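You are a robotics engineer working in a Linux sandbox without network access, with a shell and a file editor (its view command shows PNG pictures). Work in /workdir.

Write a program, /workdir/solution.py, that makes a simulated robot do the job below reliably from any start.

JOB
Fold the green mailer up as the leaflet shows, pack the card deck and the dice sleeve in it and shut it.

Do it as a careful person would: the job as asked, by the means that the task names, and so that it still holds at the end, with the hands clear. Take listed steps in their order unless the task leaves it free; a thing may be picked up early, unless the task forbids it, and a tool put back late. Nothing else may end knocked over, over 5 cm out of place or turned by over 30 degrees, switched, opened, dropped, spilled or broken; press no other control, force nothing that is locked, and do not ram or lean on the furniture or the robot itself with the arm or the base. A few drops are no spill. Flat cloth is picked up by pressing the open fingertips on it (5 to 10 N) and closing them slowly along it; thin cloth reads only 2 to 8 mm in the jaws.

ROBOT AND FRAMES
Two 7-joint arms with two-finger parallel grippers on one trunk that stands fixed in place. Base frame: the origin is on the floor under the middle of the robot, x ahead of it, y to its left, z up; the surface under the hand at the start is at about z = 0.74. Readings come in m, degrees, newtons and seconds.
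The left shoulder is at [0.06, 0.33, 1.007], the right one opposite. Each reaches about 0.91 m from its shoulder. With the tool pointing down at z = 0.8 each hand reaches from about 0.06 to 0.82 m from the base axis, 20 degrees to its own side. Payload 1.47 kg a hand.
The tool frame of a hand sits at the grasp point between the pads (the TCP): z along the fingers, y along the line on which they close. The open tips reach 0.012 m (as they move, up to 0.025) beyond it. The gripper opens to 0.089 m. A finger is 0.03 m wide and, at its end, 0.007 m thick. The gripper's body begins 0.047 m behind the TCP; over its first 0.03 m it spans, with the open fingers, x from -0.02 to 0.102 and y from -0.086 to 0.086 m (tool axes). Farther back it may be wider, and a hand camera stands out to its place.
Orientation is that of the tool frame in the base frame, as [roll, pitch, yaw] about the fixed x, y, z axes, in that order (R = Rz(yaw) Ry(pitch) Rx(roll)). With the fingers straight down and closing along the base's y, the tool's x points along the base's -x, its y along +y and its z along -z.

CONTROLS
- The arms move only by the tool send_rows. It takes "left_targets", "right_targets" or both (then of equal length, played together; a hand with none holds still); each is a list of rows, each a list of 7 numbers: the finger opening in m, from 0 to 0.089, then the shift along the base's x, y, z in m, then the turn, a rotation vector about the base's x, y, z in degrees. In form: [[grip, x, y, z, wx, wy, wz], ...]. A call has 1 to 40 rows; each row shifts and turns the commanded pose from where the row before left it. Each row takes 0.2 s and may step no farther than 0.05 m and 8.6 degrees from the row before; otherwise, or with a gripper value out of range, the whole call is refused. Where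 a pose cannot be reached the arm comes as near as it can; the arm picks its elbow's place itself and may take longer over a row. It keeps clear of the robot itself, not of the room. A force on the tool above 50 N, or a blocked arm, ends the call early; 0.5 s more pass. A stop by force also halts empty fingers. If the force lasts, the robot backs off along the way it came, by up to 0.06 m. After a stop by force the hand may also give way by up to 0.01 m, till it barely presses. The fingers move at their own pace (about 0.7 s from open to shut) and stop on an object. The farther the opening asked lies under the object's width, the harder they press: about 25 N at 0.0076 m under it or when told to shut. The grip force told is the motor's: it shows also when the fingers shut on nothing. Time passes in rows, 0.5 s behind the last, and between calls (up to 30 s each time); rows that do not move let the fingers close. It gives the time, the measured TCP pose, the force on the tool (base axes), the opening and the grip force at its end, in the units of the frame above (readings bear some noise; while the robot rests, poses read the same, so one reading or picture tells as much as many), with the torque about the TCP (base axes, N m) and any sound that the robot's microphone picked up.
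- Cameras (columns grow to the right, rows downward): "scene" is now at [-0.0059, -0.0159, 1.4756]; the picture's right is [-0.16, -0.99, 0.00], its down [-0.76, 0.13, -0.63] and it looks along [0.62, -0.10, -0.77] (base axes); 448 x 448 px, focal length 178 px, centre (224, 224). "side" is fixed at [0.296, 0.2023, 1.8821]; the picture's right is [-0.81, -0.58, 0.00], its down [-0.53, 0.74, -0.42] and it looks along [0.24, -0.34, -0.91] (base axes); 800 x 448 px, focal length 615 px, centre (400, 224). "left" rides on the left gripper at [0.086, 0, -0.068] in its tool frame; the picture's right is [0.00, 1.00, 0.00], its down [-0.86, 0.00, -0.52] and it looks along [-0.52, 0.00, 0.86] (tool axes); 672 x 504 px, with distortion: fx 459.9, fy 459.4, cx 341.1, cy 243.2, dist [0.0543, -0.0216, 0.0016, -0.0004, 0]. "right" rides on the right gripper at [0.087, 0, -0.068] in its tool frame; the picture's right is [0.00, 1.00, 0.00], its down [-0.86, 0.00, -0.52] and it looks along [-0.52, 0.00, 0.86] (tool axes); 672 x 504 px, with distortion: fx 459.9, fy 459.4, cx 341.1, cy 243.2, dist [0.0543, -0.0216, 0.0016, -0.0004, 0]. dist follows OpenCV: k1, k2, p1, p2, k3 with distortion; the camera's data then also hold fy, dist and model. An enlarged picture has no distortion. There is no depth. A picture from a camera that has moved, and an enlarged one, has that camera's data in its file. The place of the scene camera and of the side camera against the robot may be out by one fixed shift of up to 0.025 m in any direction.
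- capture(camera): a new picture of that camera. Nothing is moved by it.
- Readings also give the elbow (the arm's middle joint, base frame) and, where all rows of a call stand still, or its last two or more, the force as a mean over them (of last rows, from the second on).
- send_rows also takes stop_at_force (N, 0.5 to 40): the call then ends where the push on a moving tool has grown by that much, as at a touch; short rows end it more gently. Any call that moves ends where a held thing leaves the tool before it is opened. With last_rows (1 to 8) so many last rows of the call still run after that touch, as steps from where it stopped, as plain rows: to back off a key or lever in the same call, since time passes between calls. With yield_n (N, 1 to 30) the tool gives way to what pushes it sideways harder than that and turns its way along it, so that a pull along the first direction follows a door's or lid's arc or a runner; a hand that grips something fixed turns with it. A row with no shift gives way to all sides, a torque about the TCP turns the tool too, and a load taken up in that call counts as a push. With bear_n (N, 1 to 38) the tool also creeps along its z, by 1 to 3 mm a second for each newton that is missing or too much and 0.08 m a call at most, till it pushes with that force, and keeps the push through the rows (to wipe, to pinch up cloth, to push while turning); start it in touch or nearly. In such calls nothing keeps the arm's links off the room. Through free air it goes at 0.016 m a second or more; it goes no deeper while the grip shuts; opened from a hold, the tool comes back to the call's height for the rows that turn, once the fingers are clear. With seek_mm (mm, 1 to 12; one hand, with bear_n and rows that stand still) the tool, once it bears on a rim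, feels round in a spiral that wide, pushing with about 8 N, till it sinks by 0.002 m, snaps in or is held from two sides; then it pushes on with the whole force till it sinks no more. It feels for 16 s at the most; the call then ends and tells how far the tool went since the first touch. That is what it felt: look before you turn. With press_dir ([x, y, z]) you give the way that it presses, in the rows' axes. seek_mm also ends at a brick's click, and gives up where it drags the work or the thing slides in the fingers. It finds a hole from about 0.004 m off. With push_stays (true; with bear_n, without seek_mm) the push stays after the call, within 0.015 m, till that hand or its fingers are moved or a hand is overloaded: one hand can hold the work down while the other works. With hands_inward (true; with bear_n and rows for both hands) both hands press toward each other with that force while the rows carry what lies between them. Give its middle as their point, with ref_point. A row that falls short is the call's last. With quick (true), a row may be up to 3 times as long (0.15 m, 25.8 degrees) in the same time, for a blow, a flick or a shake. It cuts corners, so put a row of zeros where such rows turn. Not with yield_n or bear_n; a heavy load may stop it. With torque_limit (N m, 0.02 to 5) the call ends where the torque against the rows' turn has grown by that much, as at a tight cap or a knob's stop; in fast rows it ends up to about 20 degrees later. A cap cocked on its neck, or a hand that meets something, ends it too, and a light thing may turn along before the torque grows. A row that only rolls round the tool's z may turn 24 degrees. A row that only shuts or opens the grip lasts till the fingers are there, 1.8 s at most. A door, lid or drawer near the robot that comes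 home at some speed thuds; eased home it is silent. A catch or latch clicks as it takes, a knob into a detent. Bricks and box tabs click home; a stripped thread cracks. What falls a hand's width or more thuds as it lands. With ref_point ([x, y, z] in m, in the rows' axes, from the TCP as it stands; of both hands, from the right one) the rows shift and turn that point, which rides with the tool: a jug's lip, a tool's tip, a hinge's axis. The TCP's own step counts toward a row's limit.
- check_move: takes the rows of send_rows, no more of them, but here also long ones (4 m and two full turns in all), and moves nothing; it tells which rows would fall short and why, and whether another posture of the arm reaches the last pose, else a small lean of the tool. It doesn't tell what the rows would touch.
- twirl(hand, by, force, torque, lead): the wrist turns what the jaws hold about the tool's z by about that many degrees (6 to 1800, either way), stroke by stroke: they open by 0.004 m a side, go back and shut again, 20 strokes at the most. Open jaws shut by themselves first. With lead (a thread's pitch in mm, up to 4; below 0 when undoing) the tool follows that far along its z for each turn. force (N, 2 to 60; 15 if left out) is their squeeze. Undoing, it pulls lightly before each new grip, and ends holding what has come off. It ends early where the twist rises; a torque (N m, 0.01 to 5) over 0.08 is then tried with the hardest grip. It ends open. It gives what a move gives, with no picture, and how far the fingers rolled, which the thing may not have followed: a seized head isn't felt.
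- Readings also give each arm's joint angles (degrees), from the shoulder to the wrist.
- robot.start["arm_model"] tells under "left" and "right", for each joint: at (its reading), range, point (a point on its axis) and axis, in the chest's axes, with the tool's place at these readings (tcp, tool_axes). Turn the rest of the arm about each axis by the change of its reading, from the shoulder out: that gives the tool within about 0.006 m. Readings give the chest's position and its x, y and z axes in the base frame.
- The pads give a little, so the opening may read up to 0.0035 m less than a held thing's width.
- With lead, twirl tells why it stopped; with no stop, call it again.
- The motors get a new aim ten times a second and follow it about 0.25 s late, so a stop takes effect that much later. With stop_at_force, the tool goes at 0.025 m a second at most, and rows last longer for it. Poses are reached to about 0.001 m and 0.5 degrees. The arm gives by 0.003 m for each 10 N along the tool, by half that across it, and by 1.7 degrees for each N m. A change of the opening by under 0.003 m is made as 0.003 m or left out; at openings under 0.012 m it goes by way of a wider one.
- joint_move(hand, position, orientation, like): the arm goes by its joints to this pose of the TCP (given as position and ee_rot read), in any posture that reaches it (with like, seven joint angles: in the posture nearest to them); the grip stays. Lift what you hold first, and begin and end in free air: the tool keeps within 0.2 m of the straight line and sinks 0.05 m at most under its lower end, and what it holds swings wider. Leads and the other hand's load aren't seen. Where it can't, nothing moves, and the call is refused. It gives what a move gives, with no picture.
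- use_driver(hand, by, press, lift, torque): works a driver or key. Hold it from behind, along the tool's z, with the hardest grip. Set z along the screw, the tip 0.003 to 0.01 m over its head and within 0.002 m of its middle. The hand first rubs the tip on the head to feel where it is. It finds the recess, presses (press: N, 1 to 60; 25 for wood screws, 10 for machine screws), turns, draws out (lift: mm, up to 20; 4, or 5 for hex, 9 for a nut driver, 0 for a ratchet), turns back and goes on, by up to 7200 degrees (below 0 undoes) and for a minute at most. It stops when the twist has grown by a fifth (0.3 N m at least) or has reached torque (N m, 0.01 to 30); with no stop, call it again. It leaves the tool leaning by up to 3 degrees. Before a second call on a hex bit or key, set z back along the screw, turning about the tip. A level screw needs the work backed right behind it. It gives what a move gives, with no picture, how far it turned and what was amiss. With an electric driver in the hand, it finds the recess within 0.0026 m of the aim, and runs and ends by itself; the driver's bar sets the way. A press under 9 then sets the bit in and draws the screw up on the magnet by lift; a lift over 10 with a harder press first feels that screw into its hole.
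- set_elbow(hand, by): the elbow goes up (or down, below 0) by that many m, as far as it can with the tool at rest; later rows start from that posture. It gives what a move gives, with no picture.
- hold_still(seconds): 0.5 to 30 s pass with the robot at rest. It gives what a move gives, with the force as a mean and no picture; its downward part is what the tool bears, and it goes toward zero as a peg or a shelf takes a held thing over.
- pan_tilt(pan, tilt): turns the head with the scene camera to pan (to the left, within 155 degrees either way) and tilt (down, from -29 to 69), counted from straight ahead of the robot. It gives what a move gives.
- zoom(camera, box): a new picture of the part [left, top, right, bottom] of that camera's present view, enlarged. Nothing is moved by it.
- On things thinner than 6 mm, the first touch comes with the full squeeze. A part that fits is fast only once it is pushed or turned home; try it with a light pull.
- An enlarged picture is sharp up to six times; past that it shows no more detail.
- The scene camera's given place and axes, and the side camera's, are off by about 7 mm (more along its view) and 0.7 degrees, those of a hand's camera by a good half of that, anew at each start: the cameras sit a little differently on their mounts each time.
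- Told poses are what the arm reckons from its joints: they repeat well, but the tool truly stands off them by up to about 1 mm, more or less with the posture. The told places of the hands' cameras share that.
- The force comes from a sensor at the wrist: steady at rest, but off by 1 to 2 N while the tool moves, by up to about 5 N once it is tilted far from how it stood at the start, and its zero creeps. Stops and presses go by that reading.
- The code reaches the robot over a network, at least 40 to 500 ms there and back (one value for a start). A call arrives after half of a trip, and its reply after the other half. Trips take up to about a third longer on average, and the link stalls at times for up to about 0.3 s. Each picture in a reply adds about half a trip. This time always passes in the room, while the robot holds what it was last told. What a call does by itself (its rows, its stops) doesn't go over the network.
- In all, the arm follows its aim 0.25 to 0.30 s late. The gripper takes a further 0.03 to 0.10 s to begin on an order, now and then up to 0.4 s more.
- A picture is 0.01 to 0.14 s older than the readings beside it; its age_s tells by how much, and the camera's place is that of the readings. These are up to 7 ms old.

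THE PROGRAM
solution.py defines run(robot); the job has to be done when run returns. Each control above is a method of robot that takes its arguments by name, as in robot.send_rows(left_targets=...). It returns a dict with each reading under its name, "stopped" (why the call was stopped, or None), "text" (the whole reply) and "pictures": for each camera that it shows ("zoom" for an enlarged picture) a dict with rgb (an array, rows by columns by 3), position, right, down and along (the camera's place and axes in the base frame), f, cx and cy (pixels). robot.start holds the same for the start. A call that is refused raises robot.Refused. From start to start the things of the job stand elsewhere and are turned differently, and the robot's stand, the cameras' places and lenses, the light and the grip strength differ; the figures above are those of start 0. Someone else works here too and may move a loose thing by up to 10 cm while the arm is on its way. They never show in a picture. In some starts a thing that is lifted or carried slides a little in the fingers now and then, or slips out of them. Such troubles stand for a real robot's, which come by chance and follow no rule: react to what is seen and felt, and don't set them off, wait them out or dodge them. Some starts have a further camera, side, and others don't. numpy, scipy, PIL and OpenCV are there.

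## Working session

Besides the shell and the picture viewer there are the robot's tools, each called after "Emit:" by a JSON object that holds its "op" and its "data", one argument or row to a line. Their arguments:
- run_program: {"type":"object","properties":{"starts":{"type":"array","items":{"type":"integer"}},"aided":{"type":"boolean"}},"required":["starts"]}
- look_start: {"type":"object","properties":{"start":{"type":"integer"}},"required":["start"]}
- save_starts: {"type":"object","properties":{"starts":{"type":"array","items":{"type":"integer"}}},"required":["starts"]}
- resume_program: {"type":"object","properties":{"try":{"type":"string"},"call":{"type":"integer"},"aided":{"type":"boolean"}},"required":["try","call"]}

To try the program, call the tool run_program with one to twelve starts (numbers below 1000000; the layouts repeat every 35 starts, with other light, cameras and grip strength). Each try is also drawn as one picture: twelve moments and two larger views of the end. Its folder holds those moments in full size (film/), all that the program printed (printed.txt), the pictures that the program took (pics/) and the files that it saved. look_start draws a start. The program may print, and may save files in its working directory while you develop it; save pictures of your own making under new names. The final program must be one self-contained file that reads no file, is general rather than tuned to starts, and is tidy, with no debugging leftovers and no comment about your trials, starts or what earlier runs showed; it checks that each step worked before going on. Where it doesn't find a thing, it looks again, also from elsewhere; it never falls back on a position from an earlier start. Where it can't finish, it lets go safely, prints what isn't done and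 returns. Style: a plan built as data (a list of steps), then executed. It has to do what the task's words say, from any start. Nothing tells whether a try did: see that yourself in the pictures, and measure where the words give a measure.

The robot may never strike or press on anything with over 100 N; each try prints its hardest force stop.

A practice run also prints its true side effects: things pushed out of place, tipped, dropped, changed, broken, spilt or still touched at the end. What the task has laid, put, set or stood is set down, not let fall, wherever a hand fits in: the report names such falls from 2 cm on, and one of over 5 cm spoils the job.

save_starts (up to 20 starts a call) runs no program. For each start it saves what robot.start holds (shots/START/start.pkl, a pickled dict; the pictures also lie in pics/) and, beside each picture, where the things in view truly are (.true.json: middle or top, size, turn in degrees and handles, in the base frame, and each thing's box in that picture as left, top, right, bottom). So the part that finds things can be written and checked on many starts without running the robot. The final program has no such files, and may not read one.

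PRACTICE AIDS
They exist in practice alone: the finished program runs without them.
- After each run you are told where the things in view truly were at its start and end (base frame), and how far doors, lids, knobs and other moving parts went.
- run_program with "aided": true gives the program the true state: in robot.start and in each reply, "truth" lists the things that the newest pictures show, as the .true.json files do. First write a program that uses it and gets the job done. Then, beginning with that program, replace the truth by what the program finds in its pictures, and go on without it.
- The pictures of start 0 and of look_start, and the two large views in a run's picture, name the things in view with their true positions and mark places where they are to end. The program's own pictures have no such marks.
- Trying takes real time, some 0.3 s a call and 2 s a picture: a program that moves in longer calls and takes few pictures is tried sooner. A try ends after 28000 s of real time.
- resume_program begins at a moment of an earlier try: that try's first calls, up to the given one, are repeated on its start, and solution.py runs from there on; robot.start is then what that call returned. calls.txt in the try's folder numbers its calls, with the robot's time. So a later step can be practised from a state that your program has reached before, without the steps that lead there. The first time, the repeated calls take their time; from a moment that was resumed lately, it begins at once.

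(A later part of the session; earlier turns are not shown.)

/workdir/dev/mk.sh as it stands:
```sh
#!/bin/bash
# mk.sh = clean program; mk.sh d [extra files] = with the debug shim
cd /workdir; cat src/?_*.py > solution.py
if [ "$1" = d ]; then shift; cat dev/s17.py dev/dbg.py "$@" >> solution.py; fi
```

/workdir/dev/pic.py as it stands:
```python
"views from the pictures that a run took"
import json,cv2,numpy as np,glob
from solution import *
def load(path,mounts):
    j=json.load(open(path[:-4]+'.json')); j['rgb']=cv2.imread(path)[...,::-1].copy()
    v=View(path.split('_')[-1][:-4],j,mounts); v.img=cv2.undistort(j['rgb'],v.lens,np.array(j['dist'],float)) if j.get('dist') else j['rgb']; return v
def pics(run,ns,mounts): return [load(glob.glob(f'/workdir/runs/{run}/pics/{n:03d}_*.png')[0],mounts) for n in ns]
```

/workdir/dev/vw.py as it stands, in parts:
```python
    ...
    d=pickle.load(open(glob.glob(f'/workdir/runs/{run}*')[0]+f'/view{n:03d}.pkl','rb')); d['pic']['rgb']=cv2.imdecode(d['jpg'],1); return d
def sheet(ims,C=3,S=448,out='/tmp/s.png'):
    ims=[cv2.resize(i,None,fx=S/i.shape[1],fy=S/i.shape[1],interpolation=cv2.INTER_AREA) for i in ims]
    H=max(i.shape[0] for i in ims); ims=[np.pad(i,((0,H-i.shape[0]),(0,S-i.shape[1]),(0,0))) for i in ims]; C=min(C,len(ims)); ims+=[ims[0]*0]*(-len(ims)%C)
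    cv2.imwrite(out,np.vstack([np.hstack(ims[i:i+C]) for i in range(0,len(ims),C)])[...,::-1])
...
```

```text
truly, at the end (base frame, m): green mailer middle [0.512, 0.004, 0.741], turned -90.0 degrees; card deck middle [0.514, 0.004, 0.751], turned 90.0 degrees; green mailer inside top [0.516, 0.004, 0.742], turned -90.0 degrees; dice sleeve middle [0.496, 0.006, 0.772], turned -89.0 degrees; green mailer right wall top middle [0.512, -0.085, 0.803], turned to 88.2 degrees (shut 90.0, open 0.0); green mailer left wall top middle [0.511, 0.093, 0.803], turned to 87.9 degrees (shut 90.0, open 0.0); green mailer right outer wall middle [0.512, -0.087, 0.772], turned to 89.6 degrees (shut 90.0, open 0.0); green mailer left outer wall middle [0.511, 0.095, 0.772], turned to 89.6 degrees (shut 90.0, open 0.0); green mailer right inner wall middle [0.512, -0.082, 0.773], turned to 91.8 degrees (shut 90.0, open 0.0); green mailer left inner wall middle [0.511, 0.09, 0.773], turned to 92.1 degrees (shut 90.0, open 0.0); green mailer left lid wing middle [0.511, 0.083, 0.778], turned to 98.6 degrees (shut 90.0, open 0.0); green mailer right front ear middle [0.482, -0.085, 0.771], turned to 89.7 degrees (shut 90.0, open 0.0); green mailer right lid wing middle [0.512, -0.073, 0.778], turned to 103.2 degrees (shut 90.0, open 0.0); green mailer left front ear middle [0.481, 0.092, 0.771], turned to 89.5 degrees (shut 90.0, open 0.0); green mailer left back ear middle [0.541, 0.093, 0.77], turned to 89.5 degrees (shut 90.0, open 0.0); green mailer right back ear middle [0.542, -0.084, 0.77], turned to 89.9 degrees (shut 90.0, open 0.0)
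truly, parts that move: green mailer right inner wall turns from 90 (shut) to 0 (open) degrees: 0 at the start, 0 to 95.2 on the way, 91.8 at the end; green mailer right wall top turns from 90 (shut) to 0 (open) degrees: 0 at the start, 0 to 103.4 on the way, 88.2 at the end; green mailer right outer wall turns from 90 (shut) to 0 (open) degrees: -0 at the start, -0 to 90.5 on the way, 89.6 at the end; green mailer right back ear turns from 90 (shut) to 0 (open) degrees: 0 at the start, -34.2 to 154.7 on the way, 89.9 at the end; green mailer right front ear turns from 90 (shut) to 0 (open) degrees: -0 at the start, -10 to 166.2 on the way, 89.7 at the end; green mailer left front ear turns from 90 (shut) to 0 (open) degrees: -0 at the start, -9.9 to 167 on the way, 89.5 at the end; green mailer right lid wing turns from 90 (shut) to 0 (open) degrees: 0 at the start, 0 to 172 on the way, 103.2 at the end; green mailer front wall turns from 90 (shut) to 0 (open) degrees: 0 at the start, 0 to 145.8 on the way, 89.2 at the end
The mailer is folded, packed and shut.

start 197: the program ran to its end; ended at 1096 s after 564 calls; force stops 0; side effects: none; picture: runs/068_start197/film.png
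truly, at the start (base frame, m): green mailer middle [0.572, -0.084, 0.741], turned -84.0 degrees; card deck middle [0.644, 0.149, 0.749], turned -70.0 degrees; green mailer inside top [0.576, -0.084, 0.742], turned -84.0 degrees; dice sleeve middle [0.52, -0.507, 0.751], turned 158.0 degrees; green mailer left front ear middle [0.477, 0.018, 0.741], turned to -0.0 degrees (shut 90.0, open 0.0); green mailer left wall top middle [0.555, 0.07, 0.741], turned to 0.0 degrees (shut 90.0, open 0.0); green mailer left outer wall middle [0.558, 0.037, 0.741], turned to -0.0 degrees (shut 90.0, open 0.0); green mailer left inner wall middle [0.551, 0.103, 0.741], turned to 0.0 degrees (shut 90.0, open 0.0); green mailer front wall middle [0.488, -0.093, 0.741], turned to 0.0 degrees (shut 90.0, open 0.0); green mailer left back ear middle [0.642, 0.037, 0.741], turned to 0.0 degrees (shut 90.0, open 0.0); green mailer back wall middle [0.656, -0.074, 0.741], turned to -0.0 degrees (shut 90.0, open 0.0); green mailer right front ear middle [0.502, -0.204, 0.741], turned to -0.0 degrees (shut 90.0, open 0.0); green mailer left lid wing middle [0.728, 0.04, 0.741], turned to 0.0 degrees (shut 90.0, open 0.0); green mailer right outer wall middle [0.586, -0.205, 0.741], turned to -0.0 degrees (shut 90.0, open 0.0); green mailer right wall top middle [0.589, -0.238, 0.741], turned to 0.0 degrees (shut 90.0, open 0.0); green mailer right inner wall middle [0.593, -0.271, 0.741], turned to 0.0 degrees (shut 90.0, open 0.0)
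truly, at the end (base frame, m): green mailer middle [0.514, 0.004, 0.741], turned -90.0 degrees; card deck middle [0.517, 0.004, 0.751], turned 90.0 degrees; green mailer inside top [0.518, 0.003, 0.742], turned -90.0 degrees; dice sleeve middle [0.499, 0.004, 0.772], turned -90.0 degrees; green mailer right wall top middle [0.513, -0.085, 0.803], turned to 89.8 degrees (shut 90.0, open 0.0); green mailer left wall top middle [0.514, 0.092, 0.803], turned to 89.0 degrees (shut 90.0, open 0.0); green mailer right outer wall middle [0.513, -0.088, 0.772], turned to 89.6 degrees (shut 90.0, open 0.0); green mailer left outer wall middle [0.514, 0.095, 0.772], turned to 89.6 degrees (shut 90.0, open 0.0); green mailer right inner wall middle [0.513, -0.083, 0.773], turned to 90.2 degrees (shut 90.0, open 0.0); green mailer left inner wall middle [0.514, 0.09, 0.773], turned to 91.0 degrees (shut 90.0, open 0.0); green mailer left lid wing middle [0.514, 0.083, 0.778], turned to 98.6 degrees (shut 90.0, open 0.0); green mailer right lid wing middle [0.513, -0.074, 0.778], turned to 103.2 degrees (shut 90.0, open 0.0); green mailer right front ear middle [0.483, -0.085, 0.771], turned to 89.8 degrees (shut 90.0, open 0.0); green mailer right back ear middle [0.543, -0.085, 0.77], turned to 89.8 degrees (shut 90.0, open 0.0); green mailer left front ear middle [0.484, 0.092, 0.771], turned to 89.5 degrees (shut 90.0, open 0.0); green mailer left back ear middle [0.544, 0.092, 0.77], turned to 89.5 degrees (shut 90.0, open 0.0)
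truly, parts that move: green mailer left front ear turns from 90 (shut) to 0 (open) degrees: -0 at the start, -9.7 to 165.7 on the way, 89.5 at the end; green mailer left wall top turns from 90 (shut) to 0 (open) degrees: 0 at the start, 0 to 103.6 on the way, 89 at the end; green mailer left outer wall turns from 90 (shut) to 0 (open) degrees: -0 at the start, -0 to 90.4 on the way, 89.6 at the end; green mailer left inner wall turns from 90 (shut) to 0 (open) degrees: 0 at the start, 0 to 106.4 on the way, 91 at the end; green mailer front wall turns from 90 (shut) to 0 (open) degrees: 0 at the start, 0 to 145.7 on the way, 89.4 at the end; green mailer left back ear turns from 90 (shut) to 0 (open) degrees: 0 at the start, -1.2 to 155.4 on the way, 89.5 at the end; green mailer back wall turns from 90 (shut) to 0 (open) degrees: -0 at the start, -0.6 to 144.9 on the way, 91 at the end; green mailer right front ear turns from 90 (shut) to 0 (open) degrees: -0 at the start, -9.7 to 166.9 on the way, 89.8 at the end
Could not pack the card deck: the left hand shut to 48.3 mm and missed its hold
The mailer is folded, packed and shut.

start 201: the program ran to its end; ended at 1248 s after 563 calls; force stops 0; side effects: none; picture: runs/068_start201/film.png
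truly, at the start (base frame, m): green mailer middle [0.496, -0.159, 0.741], turned -121.0 degrees; card deck middle [0.473, 0.175, 0.749], turned 60.0 degrees; green mailer inside top [0.499, -0.161, 0.742], turned -121.0 degrees; dice sleeve middle [0.698, -0.417, 0.751], turned 147.0 degrees; green mailer left front ear middle [0.481, -0.02, 0.741], turned to -0.0 degrees (shut 90.0, open 0.0); green mailer left inner wall middle [0.591, 0.003, 0.741], turned to 0.0 degrees (shut 90.0, open 0.0); green mailer left wall top middle [0.575, -0.025, 0.741], turned to 0.0 degrees (shut 90.0, open 0.0); green mailer left outer wall middle [0.558, -0.054, 0.741], turned to -0.0 degrees (shut 90.0, open 0.0); green mailer front wall middle [0.423, -0.116, 0.741], turned to 0.0 degrees (shut 90.0, open 0.0); green mailer left back ear middle [0.624, -0.105, 0.741], turned to 0.0 degrees (shut 90.0, open 0.0); green mailer back wall middle [0.569, -0.202, 0.741], turned to -0.0 degrees (shut 90.0, open 0.0); green mailer right front ear middle [0.368, -0.213, 0.741], turned to -0.0 degrees (shut 90.0, open 0.0); green mailer left lid wing middle [0.695, -0.154, 0.741], turned to 0.0 degrees (shut 90.0, open 0.0); green mailer right inner wall middle [0.4, -0.321, 0.741], turned to 0.0 degrees (shut 90.0, open 0.0)
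truly, at the end (base frame, m): green mailer middle [0.514, 0.003, 0.741], turned -90.0 degrees; card deck middle [0.518, 0.006, 0.751], turned -91.0 degrees; green mailer inside top [0.518, 0.003, 0.742], turned -90.0 degrees; dice sleeve middle [0.503, -0.006, 0.772], turned -88.0 degrees; green mailer left wall top middle [0.514, 0.091, 0.803], turned to 90.3 degrees (shut 90.0, open 0.0); green mailer right wall top middle [0.514, -0.086, 0.803], turned to 89.7 degrees (shut 90.0, open 0.0); green mailer left outer wall middle [0.514, 0.094, 0.772], turned to 89.6 degrees (shut 90.0, open 0.0); green mailer right outer wall middle [0.514, -0.088, 0.772], turned to 89.6 degrees (shut 90.0, open 0.0); green mailer left inner wall middle [0.514, 0.089, 0.773], turned to 89.6 degrees (shut 90.0, open 0.0); green mailer right inner wall middle [0.514, -0.084, 0.773], turned to 90.5 degrees (shut 90.0, open 0.0); green mailer left lid wing middle [0.514, 0.081, 0.778], turned to 99.4 degrees (shut 90.0, open 0.0); green mailer left front ear middle [0.483, 0.091, 0.771], turned to 89.5 degrees (shut 90.0, open 0.0); green mailer left back ear middle [0.543, 0.091, 0.77], turned to 89.5 degrees (shut 90.0, open 0.0); green mailer right front ear middle [0.484, -0.086, 0.771], turned to 89.8 degrees (shut 90.0, open 0.0); green mailer right lid wing middle [0.514, -0.075, 0.778], turned to 103.2 degrees (shut 90.0, open 0.0); green mailer right back ear middle [0.544, -0.086, 0.77], turned to 89.7 degrees (shut 90.0, open 0.0)
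truly, parts that move: green mailer left front ear turns from 90 (shut) to 0 (open) degrees: -0 at the start, -10.2 to 165.9 on the way, 89.5 at the end; green mailer left inner wall turns from 90 (shut) to 0 (open) degrees: 0 at the start, 0 to 100.2 on the way, 89.6 at the end; green mailer left wall top turns from 90 (shut) to 0 (open) degrees: 0 at the start, 0 to 103.4 on the way, 90.3 at the end; green mailer left outer wall turns from 90 (shut) to 0 (open) degrees: -0 at the start, -0 to 90.4 on the way, 89.6 at the end; green mailer front wall turns from 90 (shut) to 0 (open) degrees: 0 at the start, 0 to 145.9 on the way, 89.3 at the end; green mailer left back ear turns from 90 (shut) to 0 (open) degrees: 0 at the start, -1.2 to 156.6 on the way, 89.5 at the end; green mailer back wall turns from 90 (shut) to 0 (open) degrees: -0 at the start, -0.7 to 145.3 on the way, 91 at the end; green mailer right front ear turns from 90 (shut) to 0 (open) degrees: -0 at the start, -10.2 to 167.1 on the way, 89.8 at the end
The mailer is folded, packed and shut.

start 203: the program ran to its end; ended at 1094 s after 545 calls; force stops 0; side effects: none; picture: runs/068_start203/film.png
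truly, at the start (base frame, m): green mailer middle [0.455, 0.055, 0.741], turned -75.0 degrees; card deck middle [0.611, 0.431, 0.749], turned 84.0 degrees; green mailer inside top [0.459, 0.056, 0.742], turned -75.0 degrees; dice sleeve middle [0.498, -0.317, 0.751], turned -176.0 degrees; green mailer right inner wall middle [0.503, -0.127, 0.741], turned to 0.0 degrees (shut 90.0, open 0.0); green mailer right wall top middle [0.494, -0.095, 0.741], turned to 0.0 degrees (shut 90.0, open 0.0); green mailer right front ear middle [0.403, -0.074, 0.741], turned to -0.0 degrees (shut 90.0, open 0.0); green mailer right outer wall middle [0.486, -0.063, 0.741], turned to -0.0 degrees (shut 90.0, open 0.0); green mailer right back ear middle [0.564, -0.032, 0.741], turned to 0.0 degrees (shut 90.0, open 0.0); green mailer front wall middle [0.374, 0.034, 0.741], turned to 0.0 degrees (shut 90.0, open 0.0); green mailer left inner wall middle [0.408, 0.237, 0.741], turned to 0.0 degrees (shut 90.0, open 0.0); green mailer left wall top middle [0.416, 0.206, 0.741], turned to 0.0 degrees (shut 90.0, open 0.0); green mailer left outer wall middle [0.424, 0.174, 0.741], turned to -0.0 degrees (shut 90.0, open 0.0); green mailer back wall middle [0.537, 0.077, 0.741], turned to -0.0 degrees (shut 90.0, open 0.0); green mailer left front ear middle [0.347, 0.143, 0.741], turned to -0.0 degrees (shut 90.0, open 0.0); green mailer right lid wing middle [0.645, -0.004, 0.741], turned to 0.0 degrees (shut 90.0, open 0.0)
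truly, at the end (base frame, m): green mailer middle [0.513, 0.003, 0.741], turned -92.0 degrees; card deck middle [0.513, -0.002, 0.751], turned -90.0 degrees; green mailer inside top [0.517, 0.003, 0.742], turned -92.0 degrees; dice sleeve middle [0.499, 0.006, 0.772], turned -93.0 degrees; green mailer left wall top middle [0.516, 0.092, 0.803], turned to 90.4 degrees (shut 90.0, open 0.0); green mailer right wall top middle [0.51, -0.085, 0.803], turned to 87.9 degrees (shut 90.0, open 0.0); green mailer left outer wall middle [0.516, 0.094, 0.772], turned to 89.6 degrees (shut 90.0, open 0.0); green mailer right outer wall middle [0.51, -0.088, 0.772], turned to 89.6 degrees (shut 90.0, open 0.0); green mailer left inner wall middle [0.516, 0.09, 0.773], turned to 89.9 degrees (shut 90.0, open 0.0); green mailer left front ear middle [0.486, 0.093, 0.771], turned to 89.5 degrees (shut 90.0, open 0.0); green mailer left lid wing middle [0.516, 0.082, 0.778], turned to 98.7 degrees (shut 90.0, open 0.0); green mailer right inner wall middle [0.51, -0.083, 0.773], turned to 92.1 degrees (shut 90.0, open 0.0); green mailer right back ear middle [0.539, -0.086, 0.77], turned to 89.5 degrees (shut 90.0, open 0.0); green mailer left back ear middle [0.546, 0.091, 0.77], turned to 89.5 degrees (shut 90.0, open 0.0); green mailer right lid wing middle [0.51, -0.074, 0.778], turned to 103.2 degrees (shut 90.0, open 0.0); green mailer right front ear middle [0.48, -0.084, 0.771], turned to 89.5 degrees (shut 90.0, open 0.0)
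truly, parts that move: green mailer right inner wall turns from 90 (shut) to 0 (open) degrees: 0 at the start, 0 to 106.1 on the way, 92.1 at the end; green mailer right wall top turns from 90 (shut) to 0 (open) degrees: 0 at the start, 0 to 103 on the way, 87.9 at the end; green mailer right front ear turns from 90 (shut) to 0 (open) degrees: -0 at the start, -10.1 to 165.1 on the way, 89.5 at the end; green mailer right outer wall turns from 90 (shut) to 0 (open) degrees: -0 at the start, -0 to 90.5 on the way, 89.6 at the end; green mailer right back ear turns from 90 (shut) to 0 (open) degrees: 0 at the start, -34.7 to 154.5 on the way, 89.5 at the end; green mailer front wall turns from 90 (shut) to 0 (open) degrees: 0 at the start, 0 to 145.9 on the way, 89.4 at the end; green mailer left inner wall turns from 90 (shut) to 0 (open) degrees: 0 at the start, 0 to 101.7 on the way, 89.9 at the end; green mailer left wall top turns from 90 (shut) to 0 (open) degrees: 0 at the start, 0 to 103.7 on the way, 90.4 at the end
The mailer is folded, packed and shut.

start 205: the program ran to its end; ended at 1379 s after 703 calls; force stops 1, the hardest at 50 N; side effects: none; picture: runs/068_start205/film.png
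truly, at the start (base frame, m): green mailer middle [0.419, -0.191, 0.741], turned -106.0 degrees; card deck middle [0.479, 0.141, 0.749], turned -82.0 degrees; green mailer inside top [0.423, -0.192, 0.742], turned -106.0 degrees; dice sleeve middle [0.427, -0.475, 0.751], turned 43.0 degrees; green mailer left inner wall middle [0.472, -0.01, 0.741], turned to 0.0 degrees (shut 90.0, open 0.0); green mailer left front ear middle [0.371, -0.06, 0.741], turned to -0.0 degrees (shut 90.0, open 0.0); green mailer right inner wall middle [0.366, -0.371, 0.741], turned to 0.0 degrees (shut 90.0, open 0.0); green mailer left wall top middle [0.463, -0.042, 0.741], turned to 0.0 degrees (shut 90.0, open 0.0); green mailer right back ear middle [0.467, -0.322, 0.741], turned to 0.0 degrees (shut 90.0, open 0.0); green mailer left outer wall middle [0.453, -0.074, 0.741], turned to -0.0 degrees (shut 90.0, open 0.0); green mailer right lid wing middle [0.551, -0.34, 0.741], turned to 0.0 degrees (shut 90.0, open 0.0); green mailer right wall top middle [0.375, -0.34, 0.741], turned to 0.0 degrees (shut 90.0, open 0.0); green mailer right outer wall middle [0.385, -0.308, 0.741], turned to -0.0 degrees (shut 90.0, open 0.0); green mailer left back ear middle [0.53, -0.107, 0.741], turned to 0.0 degrees (shut 90.0, open 0.0); green mailer front wall middle [0.338, -0.167, 0.741], turned to 0.0 degrees (shut 90.0, open 0.0); green mailer right front ear middle [0.308, -0.275, 0.741], turned to -0.0 degrees (shut 90.0, open 0.0)
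truly, at the end (base frame, m): green mailer middle [0.516, 0.006, 0.741], turned -92.0 degrees; card deck middle [0.521, 0.005, 0.751], turned 89.0 degrees; dice sleeve middle [0.504, -0.015, 0.772], turned 83.0 degrees; green mailer left wall top middle [0.519, 0.095, 0.803], turned to 89.4 degrees (shut 90.0, open 0.0); green mailer right wall top middle [0.514, -0.083, 0.803], turned to 88.4 degrees (shut 90.0, open 0.0); leaflet middle [0.806, -0.258, 0.873], turned -104.0 degrees; green mailer left outer wall middle [0.519, 0.097, 0.772], turned to 89.6 degrees (shut 90.0, open 0.0); green mailer right outer wall middle [0.514, -0.085, 0.772], turned to 89.6 degrees (shut 90.0, open 0.0); green mailer left inner wall middle [0.518, 0.092, 0.773], turned to 90.7 degrees (shut 90.0, open 0.0); green mailer right inner wall middle [0.514, -0.08, 0.773], turned to 91.5 degrees (shut 90.0, open 0.0); green mailer left lid wing middle [0.518, 0.085, 0.778], turned to 98.2 degrees (shut 90.0, open 0.0); green mailer left front ear middle [0.488, 0.095, 0.771], turned to 89.5 degrees (shut 90.0, open 0.0); green mailer right lid wing middle [0.514, -0.073, 0.778], turned to 97.5 degrees (shut 90.0, open 0.0); green mailer right back ear middle [0.543, -0.083, 0.77], turned to 89.5 degrees (shut 90.0, open 0.0); green mailer left back ear middle [0.548, 0.094, 0.77], turned to 89.5 degrees (shut 90.0, open 0.0); green mailer right front ear middle [0.484, -0.082, 0.771], turned to 89.5 degrees (shut 90.0, open 0.0)
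truly, parts that move: green mailer left inner wall turns from 90 (shut) to 0 (open) degrees: 0 at the start, 0 to 107.1 on the way, 90.7 at the end; green mailer left front ear turns from 90 (shut) to 0 (open) degrees: -0 at the start, -10.4 to 165.7 on the way, 89.5 at the end; green mailer right inner wall turns from 90 (shut) to 0 (open) degrees: 0 at the start, 0 to 94.1 on the way, 91.5 at the end; green mailer left wall top turns from 90 (shut) to 0 (open) degrees: 0 at the start, 0 to 103.7 on the way, 89.4 at the end; green mailer right back ear turns from 90 (shut) to 0 (open) degrees: 0 at the start, -34.8 to 154.6 on the way, 89.5 at the end; green mailer left outer wall turns from 90 (shut) to 0 (open) degrees: -0 at the start, -0.1 to 90.4 on the way, 89.6 at the end; green mailer right lid wing turns from 90 (shut) to 0 (open) degrees: 0 at the start, 0 to 172 on the way, 97.5 at the end; green mailer right wall top turns from 90 (shut) to 0 (open) degrees: 0 at the start, 0 to 103.1 on the way, 88.4 at the end
Could not roll in the left side wall: stopped in row 2 (left hand): the force on the tool passed its limit at 50 N (the readings are from after the stop); the commanded pose is now the measured one
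Could not pack the card deck: the card deck slipped out
The mailer is folded, packed and shut.

start 207: the program ran to its end; ended at 1339 s after 617 calls; force stops 0; side effects: none; picture: runs/068_start207/film.png
truly, at the start (base frame, m): green mailer middle [0.566, -0.063, 0.741], turned 123.0 degrees; card deck middle [0.629, 0.2, 0.749], turned -17.0 degrees; green mailer inside top [0.563, -0.065, 0.742], turned 123.0 degrees; dice sleeve middle [0.441, -0.346, 0.751], turned 119.0 degrees; green mailer right inner wall middle [0.464, 0.096, 0.741], turned to 0.0 degrees (shut 90.0, open 0.0); green mailer left lid wing middle [0.481, -0.243, 0.741], turned to 0.0 degrees (shut 90.0, open 0.0); green mailer right wall top middle [0.482, 0.068, 0.741], turned to 0.0 degrees (shut 90.0, open 0.0); green mailer right outer wall middle [0.5, 0.04, 0.741], turned to -0.0 degrees (shut 90.0, open 0.0); green mailer tuck flap middle [0.357, -0.197, 0.741], turned to -0.0 degrees (shut 90.0, open 0.0); green mailer left back ear middle [0.557, -0.201, 0.741], turned to 0.0 degrees (shut 90.0, open 0.0); green mailer right front ear middle [0.575, 0.076, 0.741], turned to -0.0 degrees (shut 90.0, open 0.0); green mailer lid middle [0.425, -0.153, 0.741], turned to -0.0 degrees (shut 90.0, open 0.0); green mailer right back ear middle [0.436, -0.013, 0.741], turned to 0.0 degrees (shut 90.0, open 0.0); green mailer back wall middle [0.495, -0.108, 0.741], turned to -0.0 degrees (shut 90.0, open 0.0); green mailer right lid wing middle [0.367, -0.065, 0.741], turned to 0.0 degrees (shut 90.0, open 0.0); green mailer left wall top middle [0.65, -0.193, 0.741], turned to 0.0 degrees (shut 90.0, open 0.0)
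truly, at the end (base frame, m): green mailer middle [0.513, 0.003, 0.741], turned -92.0 degrees; card deck middle [0.515, 0.003, 0.751], turned -92.0 degrees; green mailer inside top [0.517, 0.003, 0.742], turned -92.0 degrees; dice sleeve middle [0.5, 0.003, 0.772], turned 88.0 degrees; green mailer left wall top middle [0.517, 0.091, 0.803], turned to 89.8 degrees (shut 90.0, open 0.0); green mailer right wall top middle [0.51, -0.086, 0.803], turned to 91.4 degrees (shut 90.0, open 0.0); green mailer left outer wall middle [0.517, 0.094, 0.772], turned to 89.6 degrees (shut 90.0, open 0.0); green mailer right outer wall middle [0.51, -0.088, 0.772], turned to 89.6 degrees (shut 90.0, open 0.0); green mailer left inner wall middle [0.517, 0.089, 0.773], turned to 90.1 degrees (shut 90.0, open 0.0); green mailer left front ear middle [0.487, 0.093, 0.771], turned to 89.5 degrees (shut 90.0, open 0.0); green mailer left lid wing middle [0.517, 0.082, 0.778], turned to 99.0 degrees (shut 90.0, open 0.0); green mailer right inner wall middle [0.51, -0.083, 0.772], turned to 88.6 degrees (shut 90.0, open 0.0); green mailer right back ear middle [0.539, -0.087, 0.77], turned to 89.9 degrees (shut 90.0, open 0.0); green mailer right lid wing middle [0.51, -0.074, 0.778], turned to 103.2 degrees (shut 90.0, open 0.0); green mailer left back ear middle [0.546, 0.09, 0.77], turned to 89.5 degrees (shut 90.0, open 0.0); green mailer right front ear middle [0.479, -0.085, 0.771], turned to 89.5 degrees (shut 90.0, open 0.0)
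truly, parts that move: green mailer right inner wall turns from 90 (shut) to 0 (open) degrees: 0 at the start, 0 to 106.8 on the way, 88.6 at the end; green mailer left lid wing turns from 90 (shut) to 0 (open) degrees: 0 at the start, 0 to 172 on the way, 99 at the end; green mailer right wall top turns from 90 (shut) to 0 (open) degrees: 0 at the start, 0 to 103.2 on the way, 91.4 at the end; green mailer right outer wall turns from 90 (shut) to 0 (open) degrees: -0 at the start, -0 to 90.5 on the way, 89.6 at the end; green mailer tuck flap turns from 90 (shut) to 0 (open) degrees: -0 at the start, -0 to 132.2 on the way, 88.4 at the end; green mailer left back ear turns from 90 (shut) to 0 (open) degrees: 0 at the start, -1.2 to 155 on the way, 89.5 at the end; green mailer right front ear turns from 90 (shut) to 0 (open) degrees: -0 at the start, -10.9 to 164.2 on the way, 89.5 at the end; green mailer lid turns from 90 (shut) to 0 (open) degrees: -0 at the start, -0.4 to 91.2 on the way, 91.2 at the end
Could not put the card deck aside: the card deck slipped out
The mailer is folded, packed and shut.

start 209: the program ran to its end; ended at 784 s after 356 calls; force stops 0; side effects: none; picture: runs/068_start209/film.png
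truly, at the start (base frame, m): green mailer middle [0.464, -0.162, 0.741], turned -106.0 degrees; card deck middle [0.508, 0.196, 0.749], turned -178.0 degrees; green mailer inside top [0.468, -0.163, 0.742], turned -106.0 degrees; dice sleeve middle [0.627, -0.363, 0.752], turned -30.0 degrees; green mailer right inner wall middle [0.411, -0.343, 0.741], turned to 0.0 degrees (shut 90.0, open 0.0); green mailer right wall top middle [0.42, -0.311, 0.741], turned to 0.0 degrees (shut 90.0, open 0.0); green mailer right outer wall middle [0.43, -0.279, 0.741], turned to -0.0 degrees (shut 90.0, open 0.0); green mailer right back ear middle [0.512, -0.293, 0.741], turned to 0.0 degrees (shut 90.0, open 0.0); green mailer right front ear middle [0.353, -0.246, 0.741], turned to -0.0 degrees (shut 90.0, open 0.0); green mailer right lid wing middle [0.596, -0.311, 0.741], turned to -0.0 degrees (shut 90.0, open 0.0); green mailer back wall middle [0.545, -0.186, 0.741], turned to -0.0 degrees (shut 90.0, open 0.0); green mailer front wall middle [0.383, -0.138, 0.741], turned to 0.0 degrees (shut 90.0, open 0.0); green mailer left front ear middle [0.416, -0.031, 0.741], turned to -0.0 degrees (shut 90.0, open 0.0); green mailer left inner wall middle [0.516, 0.019, 0.741], turned to -0.0 degrees (shut 90.0, open 0.0); green mailer left wall top middle [0.507, -0.013, 0.741], turned to -0.0 degrees (shut 90.0, open 0.0); green mailer left outer wall middle [0.498, -0.045, 0.741], turned to -0.0 degrees (shut 90.0, open 0.0)
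truly, at the end (base frame, m): green mailer middle [0.515, -0.063, 0.741], turned -70.0 degrees; card deck middle [0.47, 0.41, 0.749], turned -177.0 degrees; green mailer inside top [0.519, -0.061, 0.742], turned -70.0 degrees; dice sleeve middle [0.462, -0.448, 0.751], turned -31.0 degrees; green mailer right lid wing middle [0.647, -0.127, 0.846], turned to 0.1 degrees (shut 90.0, open 0.0); green mailer left lid wing middle [0.572, 0.071, 0.846], turned to 1.3 degrees (shut 90.0, open 0.0); green mailer left back ear middle [0.525, 0.036, 0.777], turned to 89.6 degrees (shut 90.0, open 0.0); green mailer left front ear middle [0.453, 0.009, 0.773], turned to 88.5 degrees (shut 90.0, open 0.0); green mailer tuck flap middle [0.641, -0.016, 0.918], turned to -0.0 degrees (shut 90.0, open 0.0); green mailer lid middle [0.609, -0.028, 0.845], turned to -0.4 degrees (shut 90.0, open 0.0); green mailer left outer wall middle [0.472, 0.052, 0.741], turned to 0.7 degrees (shut 90.0, open 0.0); green mailer front wall middle [0.462, -0.083, 0.771], turned to 84.1 degrees (shut 90.0, open 0.0); green mailer left wall top middle [0.461, 0.083, 0.742], turned to 1.1 degrees (shut 90.0, open 0.0); green mailer right inner wall middle [0.554, -0.167, 0.826], turned to 24.9 degrees (shut 90.0, open 0.0); green mailer back wall middle [0.577, -0.04, 0.769], turned to 65.7 degrees (shut 90.0, open 0.0); green mailer left inner wall middle [0.449, 0.113, 0.743], turned to 1.1 degrees (shut 90.0, open 0.0)
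truly, parts that move: green mailer right inner wall turns from 90 (shut) to 0 (open) degrees: 0 at the start, 0 to 49.2 on the way, 24.9 at the end; green mailer right wall top turns from 90 (shut) to 0 (open) degrees: 0 at the start, 0 to 60.7 on the way, 31.1 at the end; green mailer right outer wall turns from 90 (shut) to 0 (open) degrees: -0 at the start, -0 to 104.5 on the way, 58.1 at the end; green mailer right back ear turns from 90 (shut) to 0 (open) degrees: 0 at the start, -34.5 to 154.7 on the way, 92.1 at the end; green mailer right front ear turns from 90 (shut) to 0 (open) degrees: -0 at the start, -10.3 to 172 on the way, 100.1 at the end; green mailer right lid wing turns from 90 (shut) to 0 (open) degrees: -0 at the start, -0 to 0.1 on the way, 0.1 at the end; green mailer back wall turns from 90 (shut) to 0 (open) degrees: -0 at the start, -0.7 to 145.6 on the way, 65.7 at the end; green mailer front wall turns from 90 (shut) to 0 (open) degrees: 0 at the start, 0 to 146 on the way, 84.1 at the end
Could not put the card deck aside: the card deck slipped out
Could not roll in the right side wall: the side flap is in the fingers' way
Could not roll in the right side wall: a pose is out of reach
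Could not roll in the right side wall: a pose is out of reach
Could not roll in the right side wall: a pose is out of reach
Could not roll in the right side wall: a pose is out of reach
Could not roll in the right side wall: a pose is out of reach
Could not take the hands clear: a pose is out of reach
Not done: roll in the right side wall; roll in the left side wall; pack the card deck; pack the dice sleeve; fold the wings and the tuck; keep the dice sleeve clear of the wings; shut the lid; press the lid home
```

```bash
cd /workdir; cmp solution.py dev/final_v2.py; ls runs/068_start209 runs/068_start209/film; ls runs/068_start209/pics | grep png | tail -12; tail -62 runs/068_start209/calls.txt | cut -c1-170
```

```text
runs/068_start209:
calls.txt
film
film.png
pics
printed.txt
solution.py

runs/068_start209/film:
00_0s.png
01_32s.png
02_55s.png
03_91s.png
04_131s.png
05_164s.png
06_238s.png
07_299s.png
08_431s.png
09_612s.png
10_683s.png
11_784s.png
275_left.png
279_left.png
302_left.png
306_right.png
310_left.png
326_right.png
328_left.png
332_right.png
352_right.png
383_left.png
386_right.png
391_right.png
295 656.5 s send_rows
296 659.0 s send_rows
297 660.2 s send_rows
298 662.2 s send_rows
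299 663.8 s send_rows
300 665.4 s send_rows
301 667.0 s send_rows
302 668.8 s send_rows
303 670.4 s send_rows
304 672.2 s send_rows
305 678.0 s joint_move
306 680.0 s send_rows
307 680.5 s capture
308 683.1 s send_rows
309 685.2 s joint_move
310 687.1 s send_rows
311 688.5 s send_rows
312 691.7 s send_rows
313 693.1 s send_rows
314 694.5 s send_rows
315 698.7 s send_rows
316 701.8 s send_rows
317 704.6 s send_rows
318 706.6 s send_rows
319 710.0 s send_rows
320 712.4 s send_rows
321 714.0 s send_rows
322 715.4 s send_rows
323 717.8 s send_rows
324 720.1 s send_rows
325 722.8 s send_rows
326 724.2 s send_rows
327 725.5 s send_rows
328 727.1 s send_rows
329 728.5 s send_rows
330 730.4 s send_rows
331 735.5 s joint_move
332 738.1 s send_rows
333 741.5 s joint_move
334 743.6 s joint_move
335 746.4 s send_rows
336 746.9 s capture
337 748.6 s joint_move
338 750.5 s send_rows
339 750.8 s capture
340 756.4 s send_rows
341 762.0 s joint_move
342 763.6 s send_rows
343 763.9 s capture
344 765.9 s send_rows
345 770.3 s joint_move
346 772.3 s send_rows
347 773.5 s send_rows
348 774.5 s send_rows
349 775.7 s send_rows
350 776.7 s send_rows
351 778.0 s send_rows
352 779.0 s send_rows
353 780.2 s send_rows
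354 781.2 s send_rows
355 782.5 s send_rows
356 783.5 s send_rows
```

View /workdir/runs/068_start209/film.png

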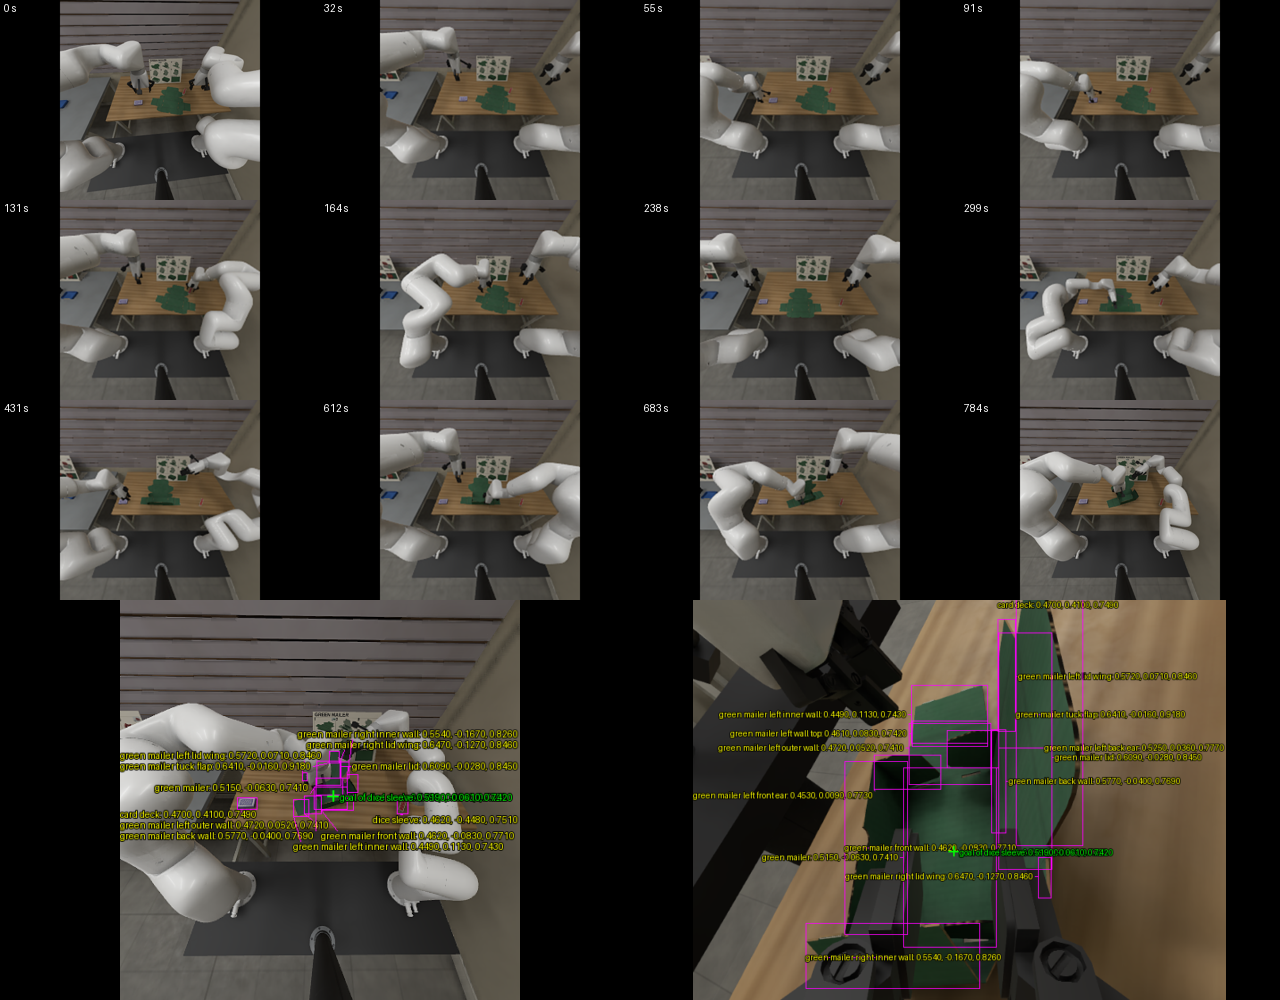

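```bash
cd /workdir; dev/py - <<'E'
from pic import *
import glob
P=sorted(glob.glob('runs/068_start209/pics/*.png'))[-8:]
ims=[]
for p in P:
    im=cv2.resize(cv2.imread(p),(448,336)); cv2.putText(im,p.split('/')[-1],(5,20),0,.6,(255,255,255),2); ims.append(im)
cv2.imwrite('/tmp/s.png',np.vstack([np.hstack(ims[:4]),np.hstack(ims[4:])]))
E
dev/mk.sh d <(echo "_END=11"); tail -2 solution.py | cut -c1-80; cat dev/mres.py
```

```text
    _run0(robot if hasattr(type(robot),'fake') else _Count(robot))
_END=11
"mres.py RUN:STEP_CALL:END[:code] ... = debug build that resumes at whichever of these states matches the robot's time"
import sys,glob,base64,subprocess
out=['_ALL=[]']
for a in sys.argv[1:]:
    run,sc,end,*code=a.split(':',3); st,call=sc.split('_'); d=glob.glob(f'/workdir/runs/{run}')[0]
    t=[float(l.split()[1]) for l in open(d+'/calls.txt') if l.split()[:1]==[call]][0]
    out.append(f"_ALL.append(({t},{int(st)},{end},{(code or [''])[0]!r},_p.loads(_64.b64decode({base64.b64encode(open(f'{d}/state{int(st):02d}_{call}.pkl','rb').read())!r}))))")
out.append('''
_co0=carry_out; _AG=[]
def carry_out(job,*a,again):
    again=again or bool(_AG); _AG.clear(); return _co0(job,*a,again=again)
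def again(): _AG.append(1)
_run1=run
def run(robot):
    global _RES,_END
    t,st,_END,code,state=min(_ALL,key=lambda a:abs(a[0]-robot.start['time_s'])); _RES=(st,state)
    exec(code,{**globals(),'S':state,'G':globals()}); _run1(robot)
''')
open('/tmp/res.py','w').write('\n'.join(out)); subprocess.run(['/workdir/dev/mk.sh','d','/tmp/res.py']+[x for x in glob.glob('/tmp/extra.py')])
```

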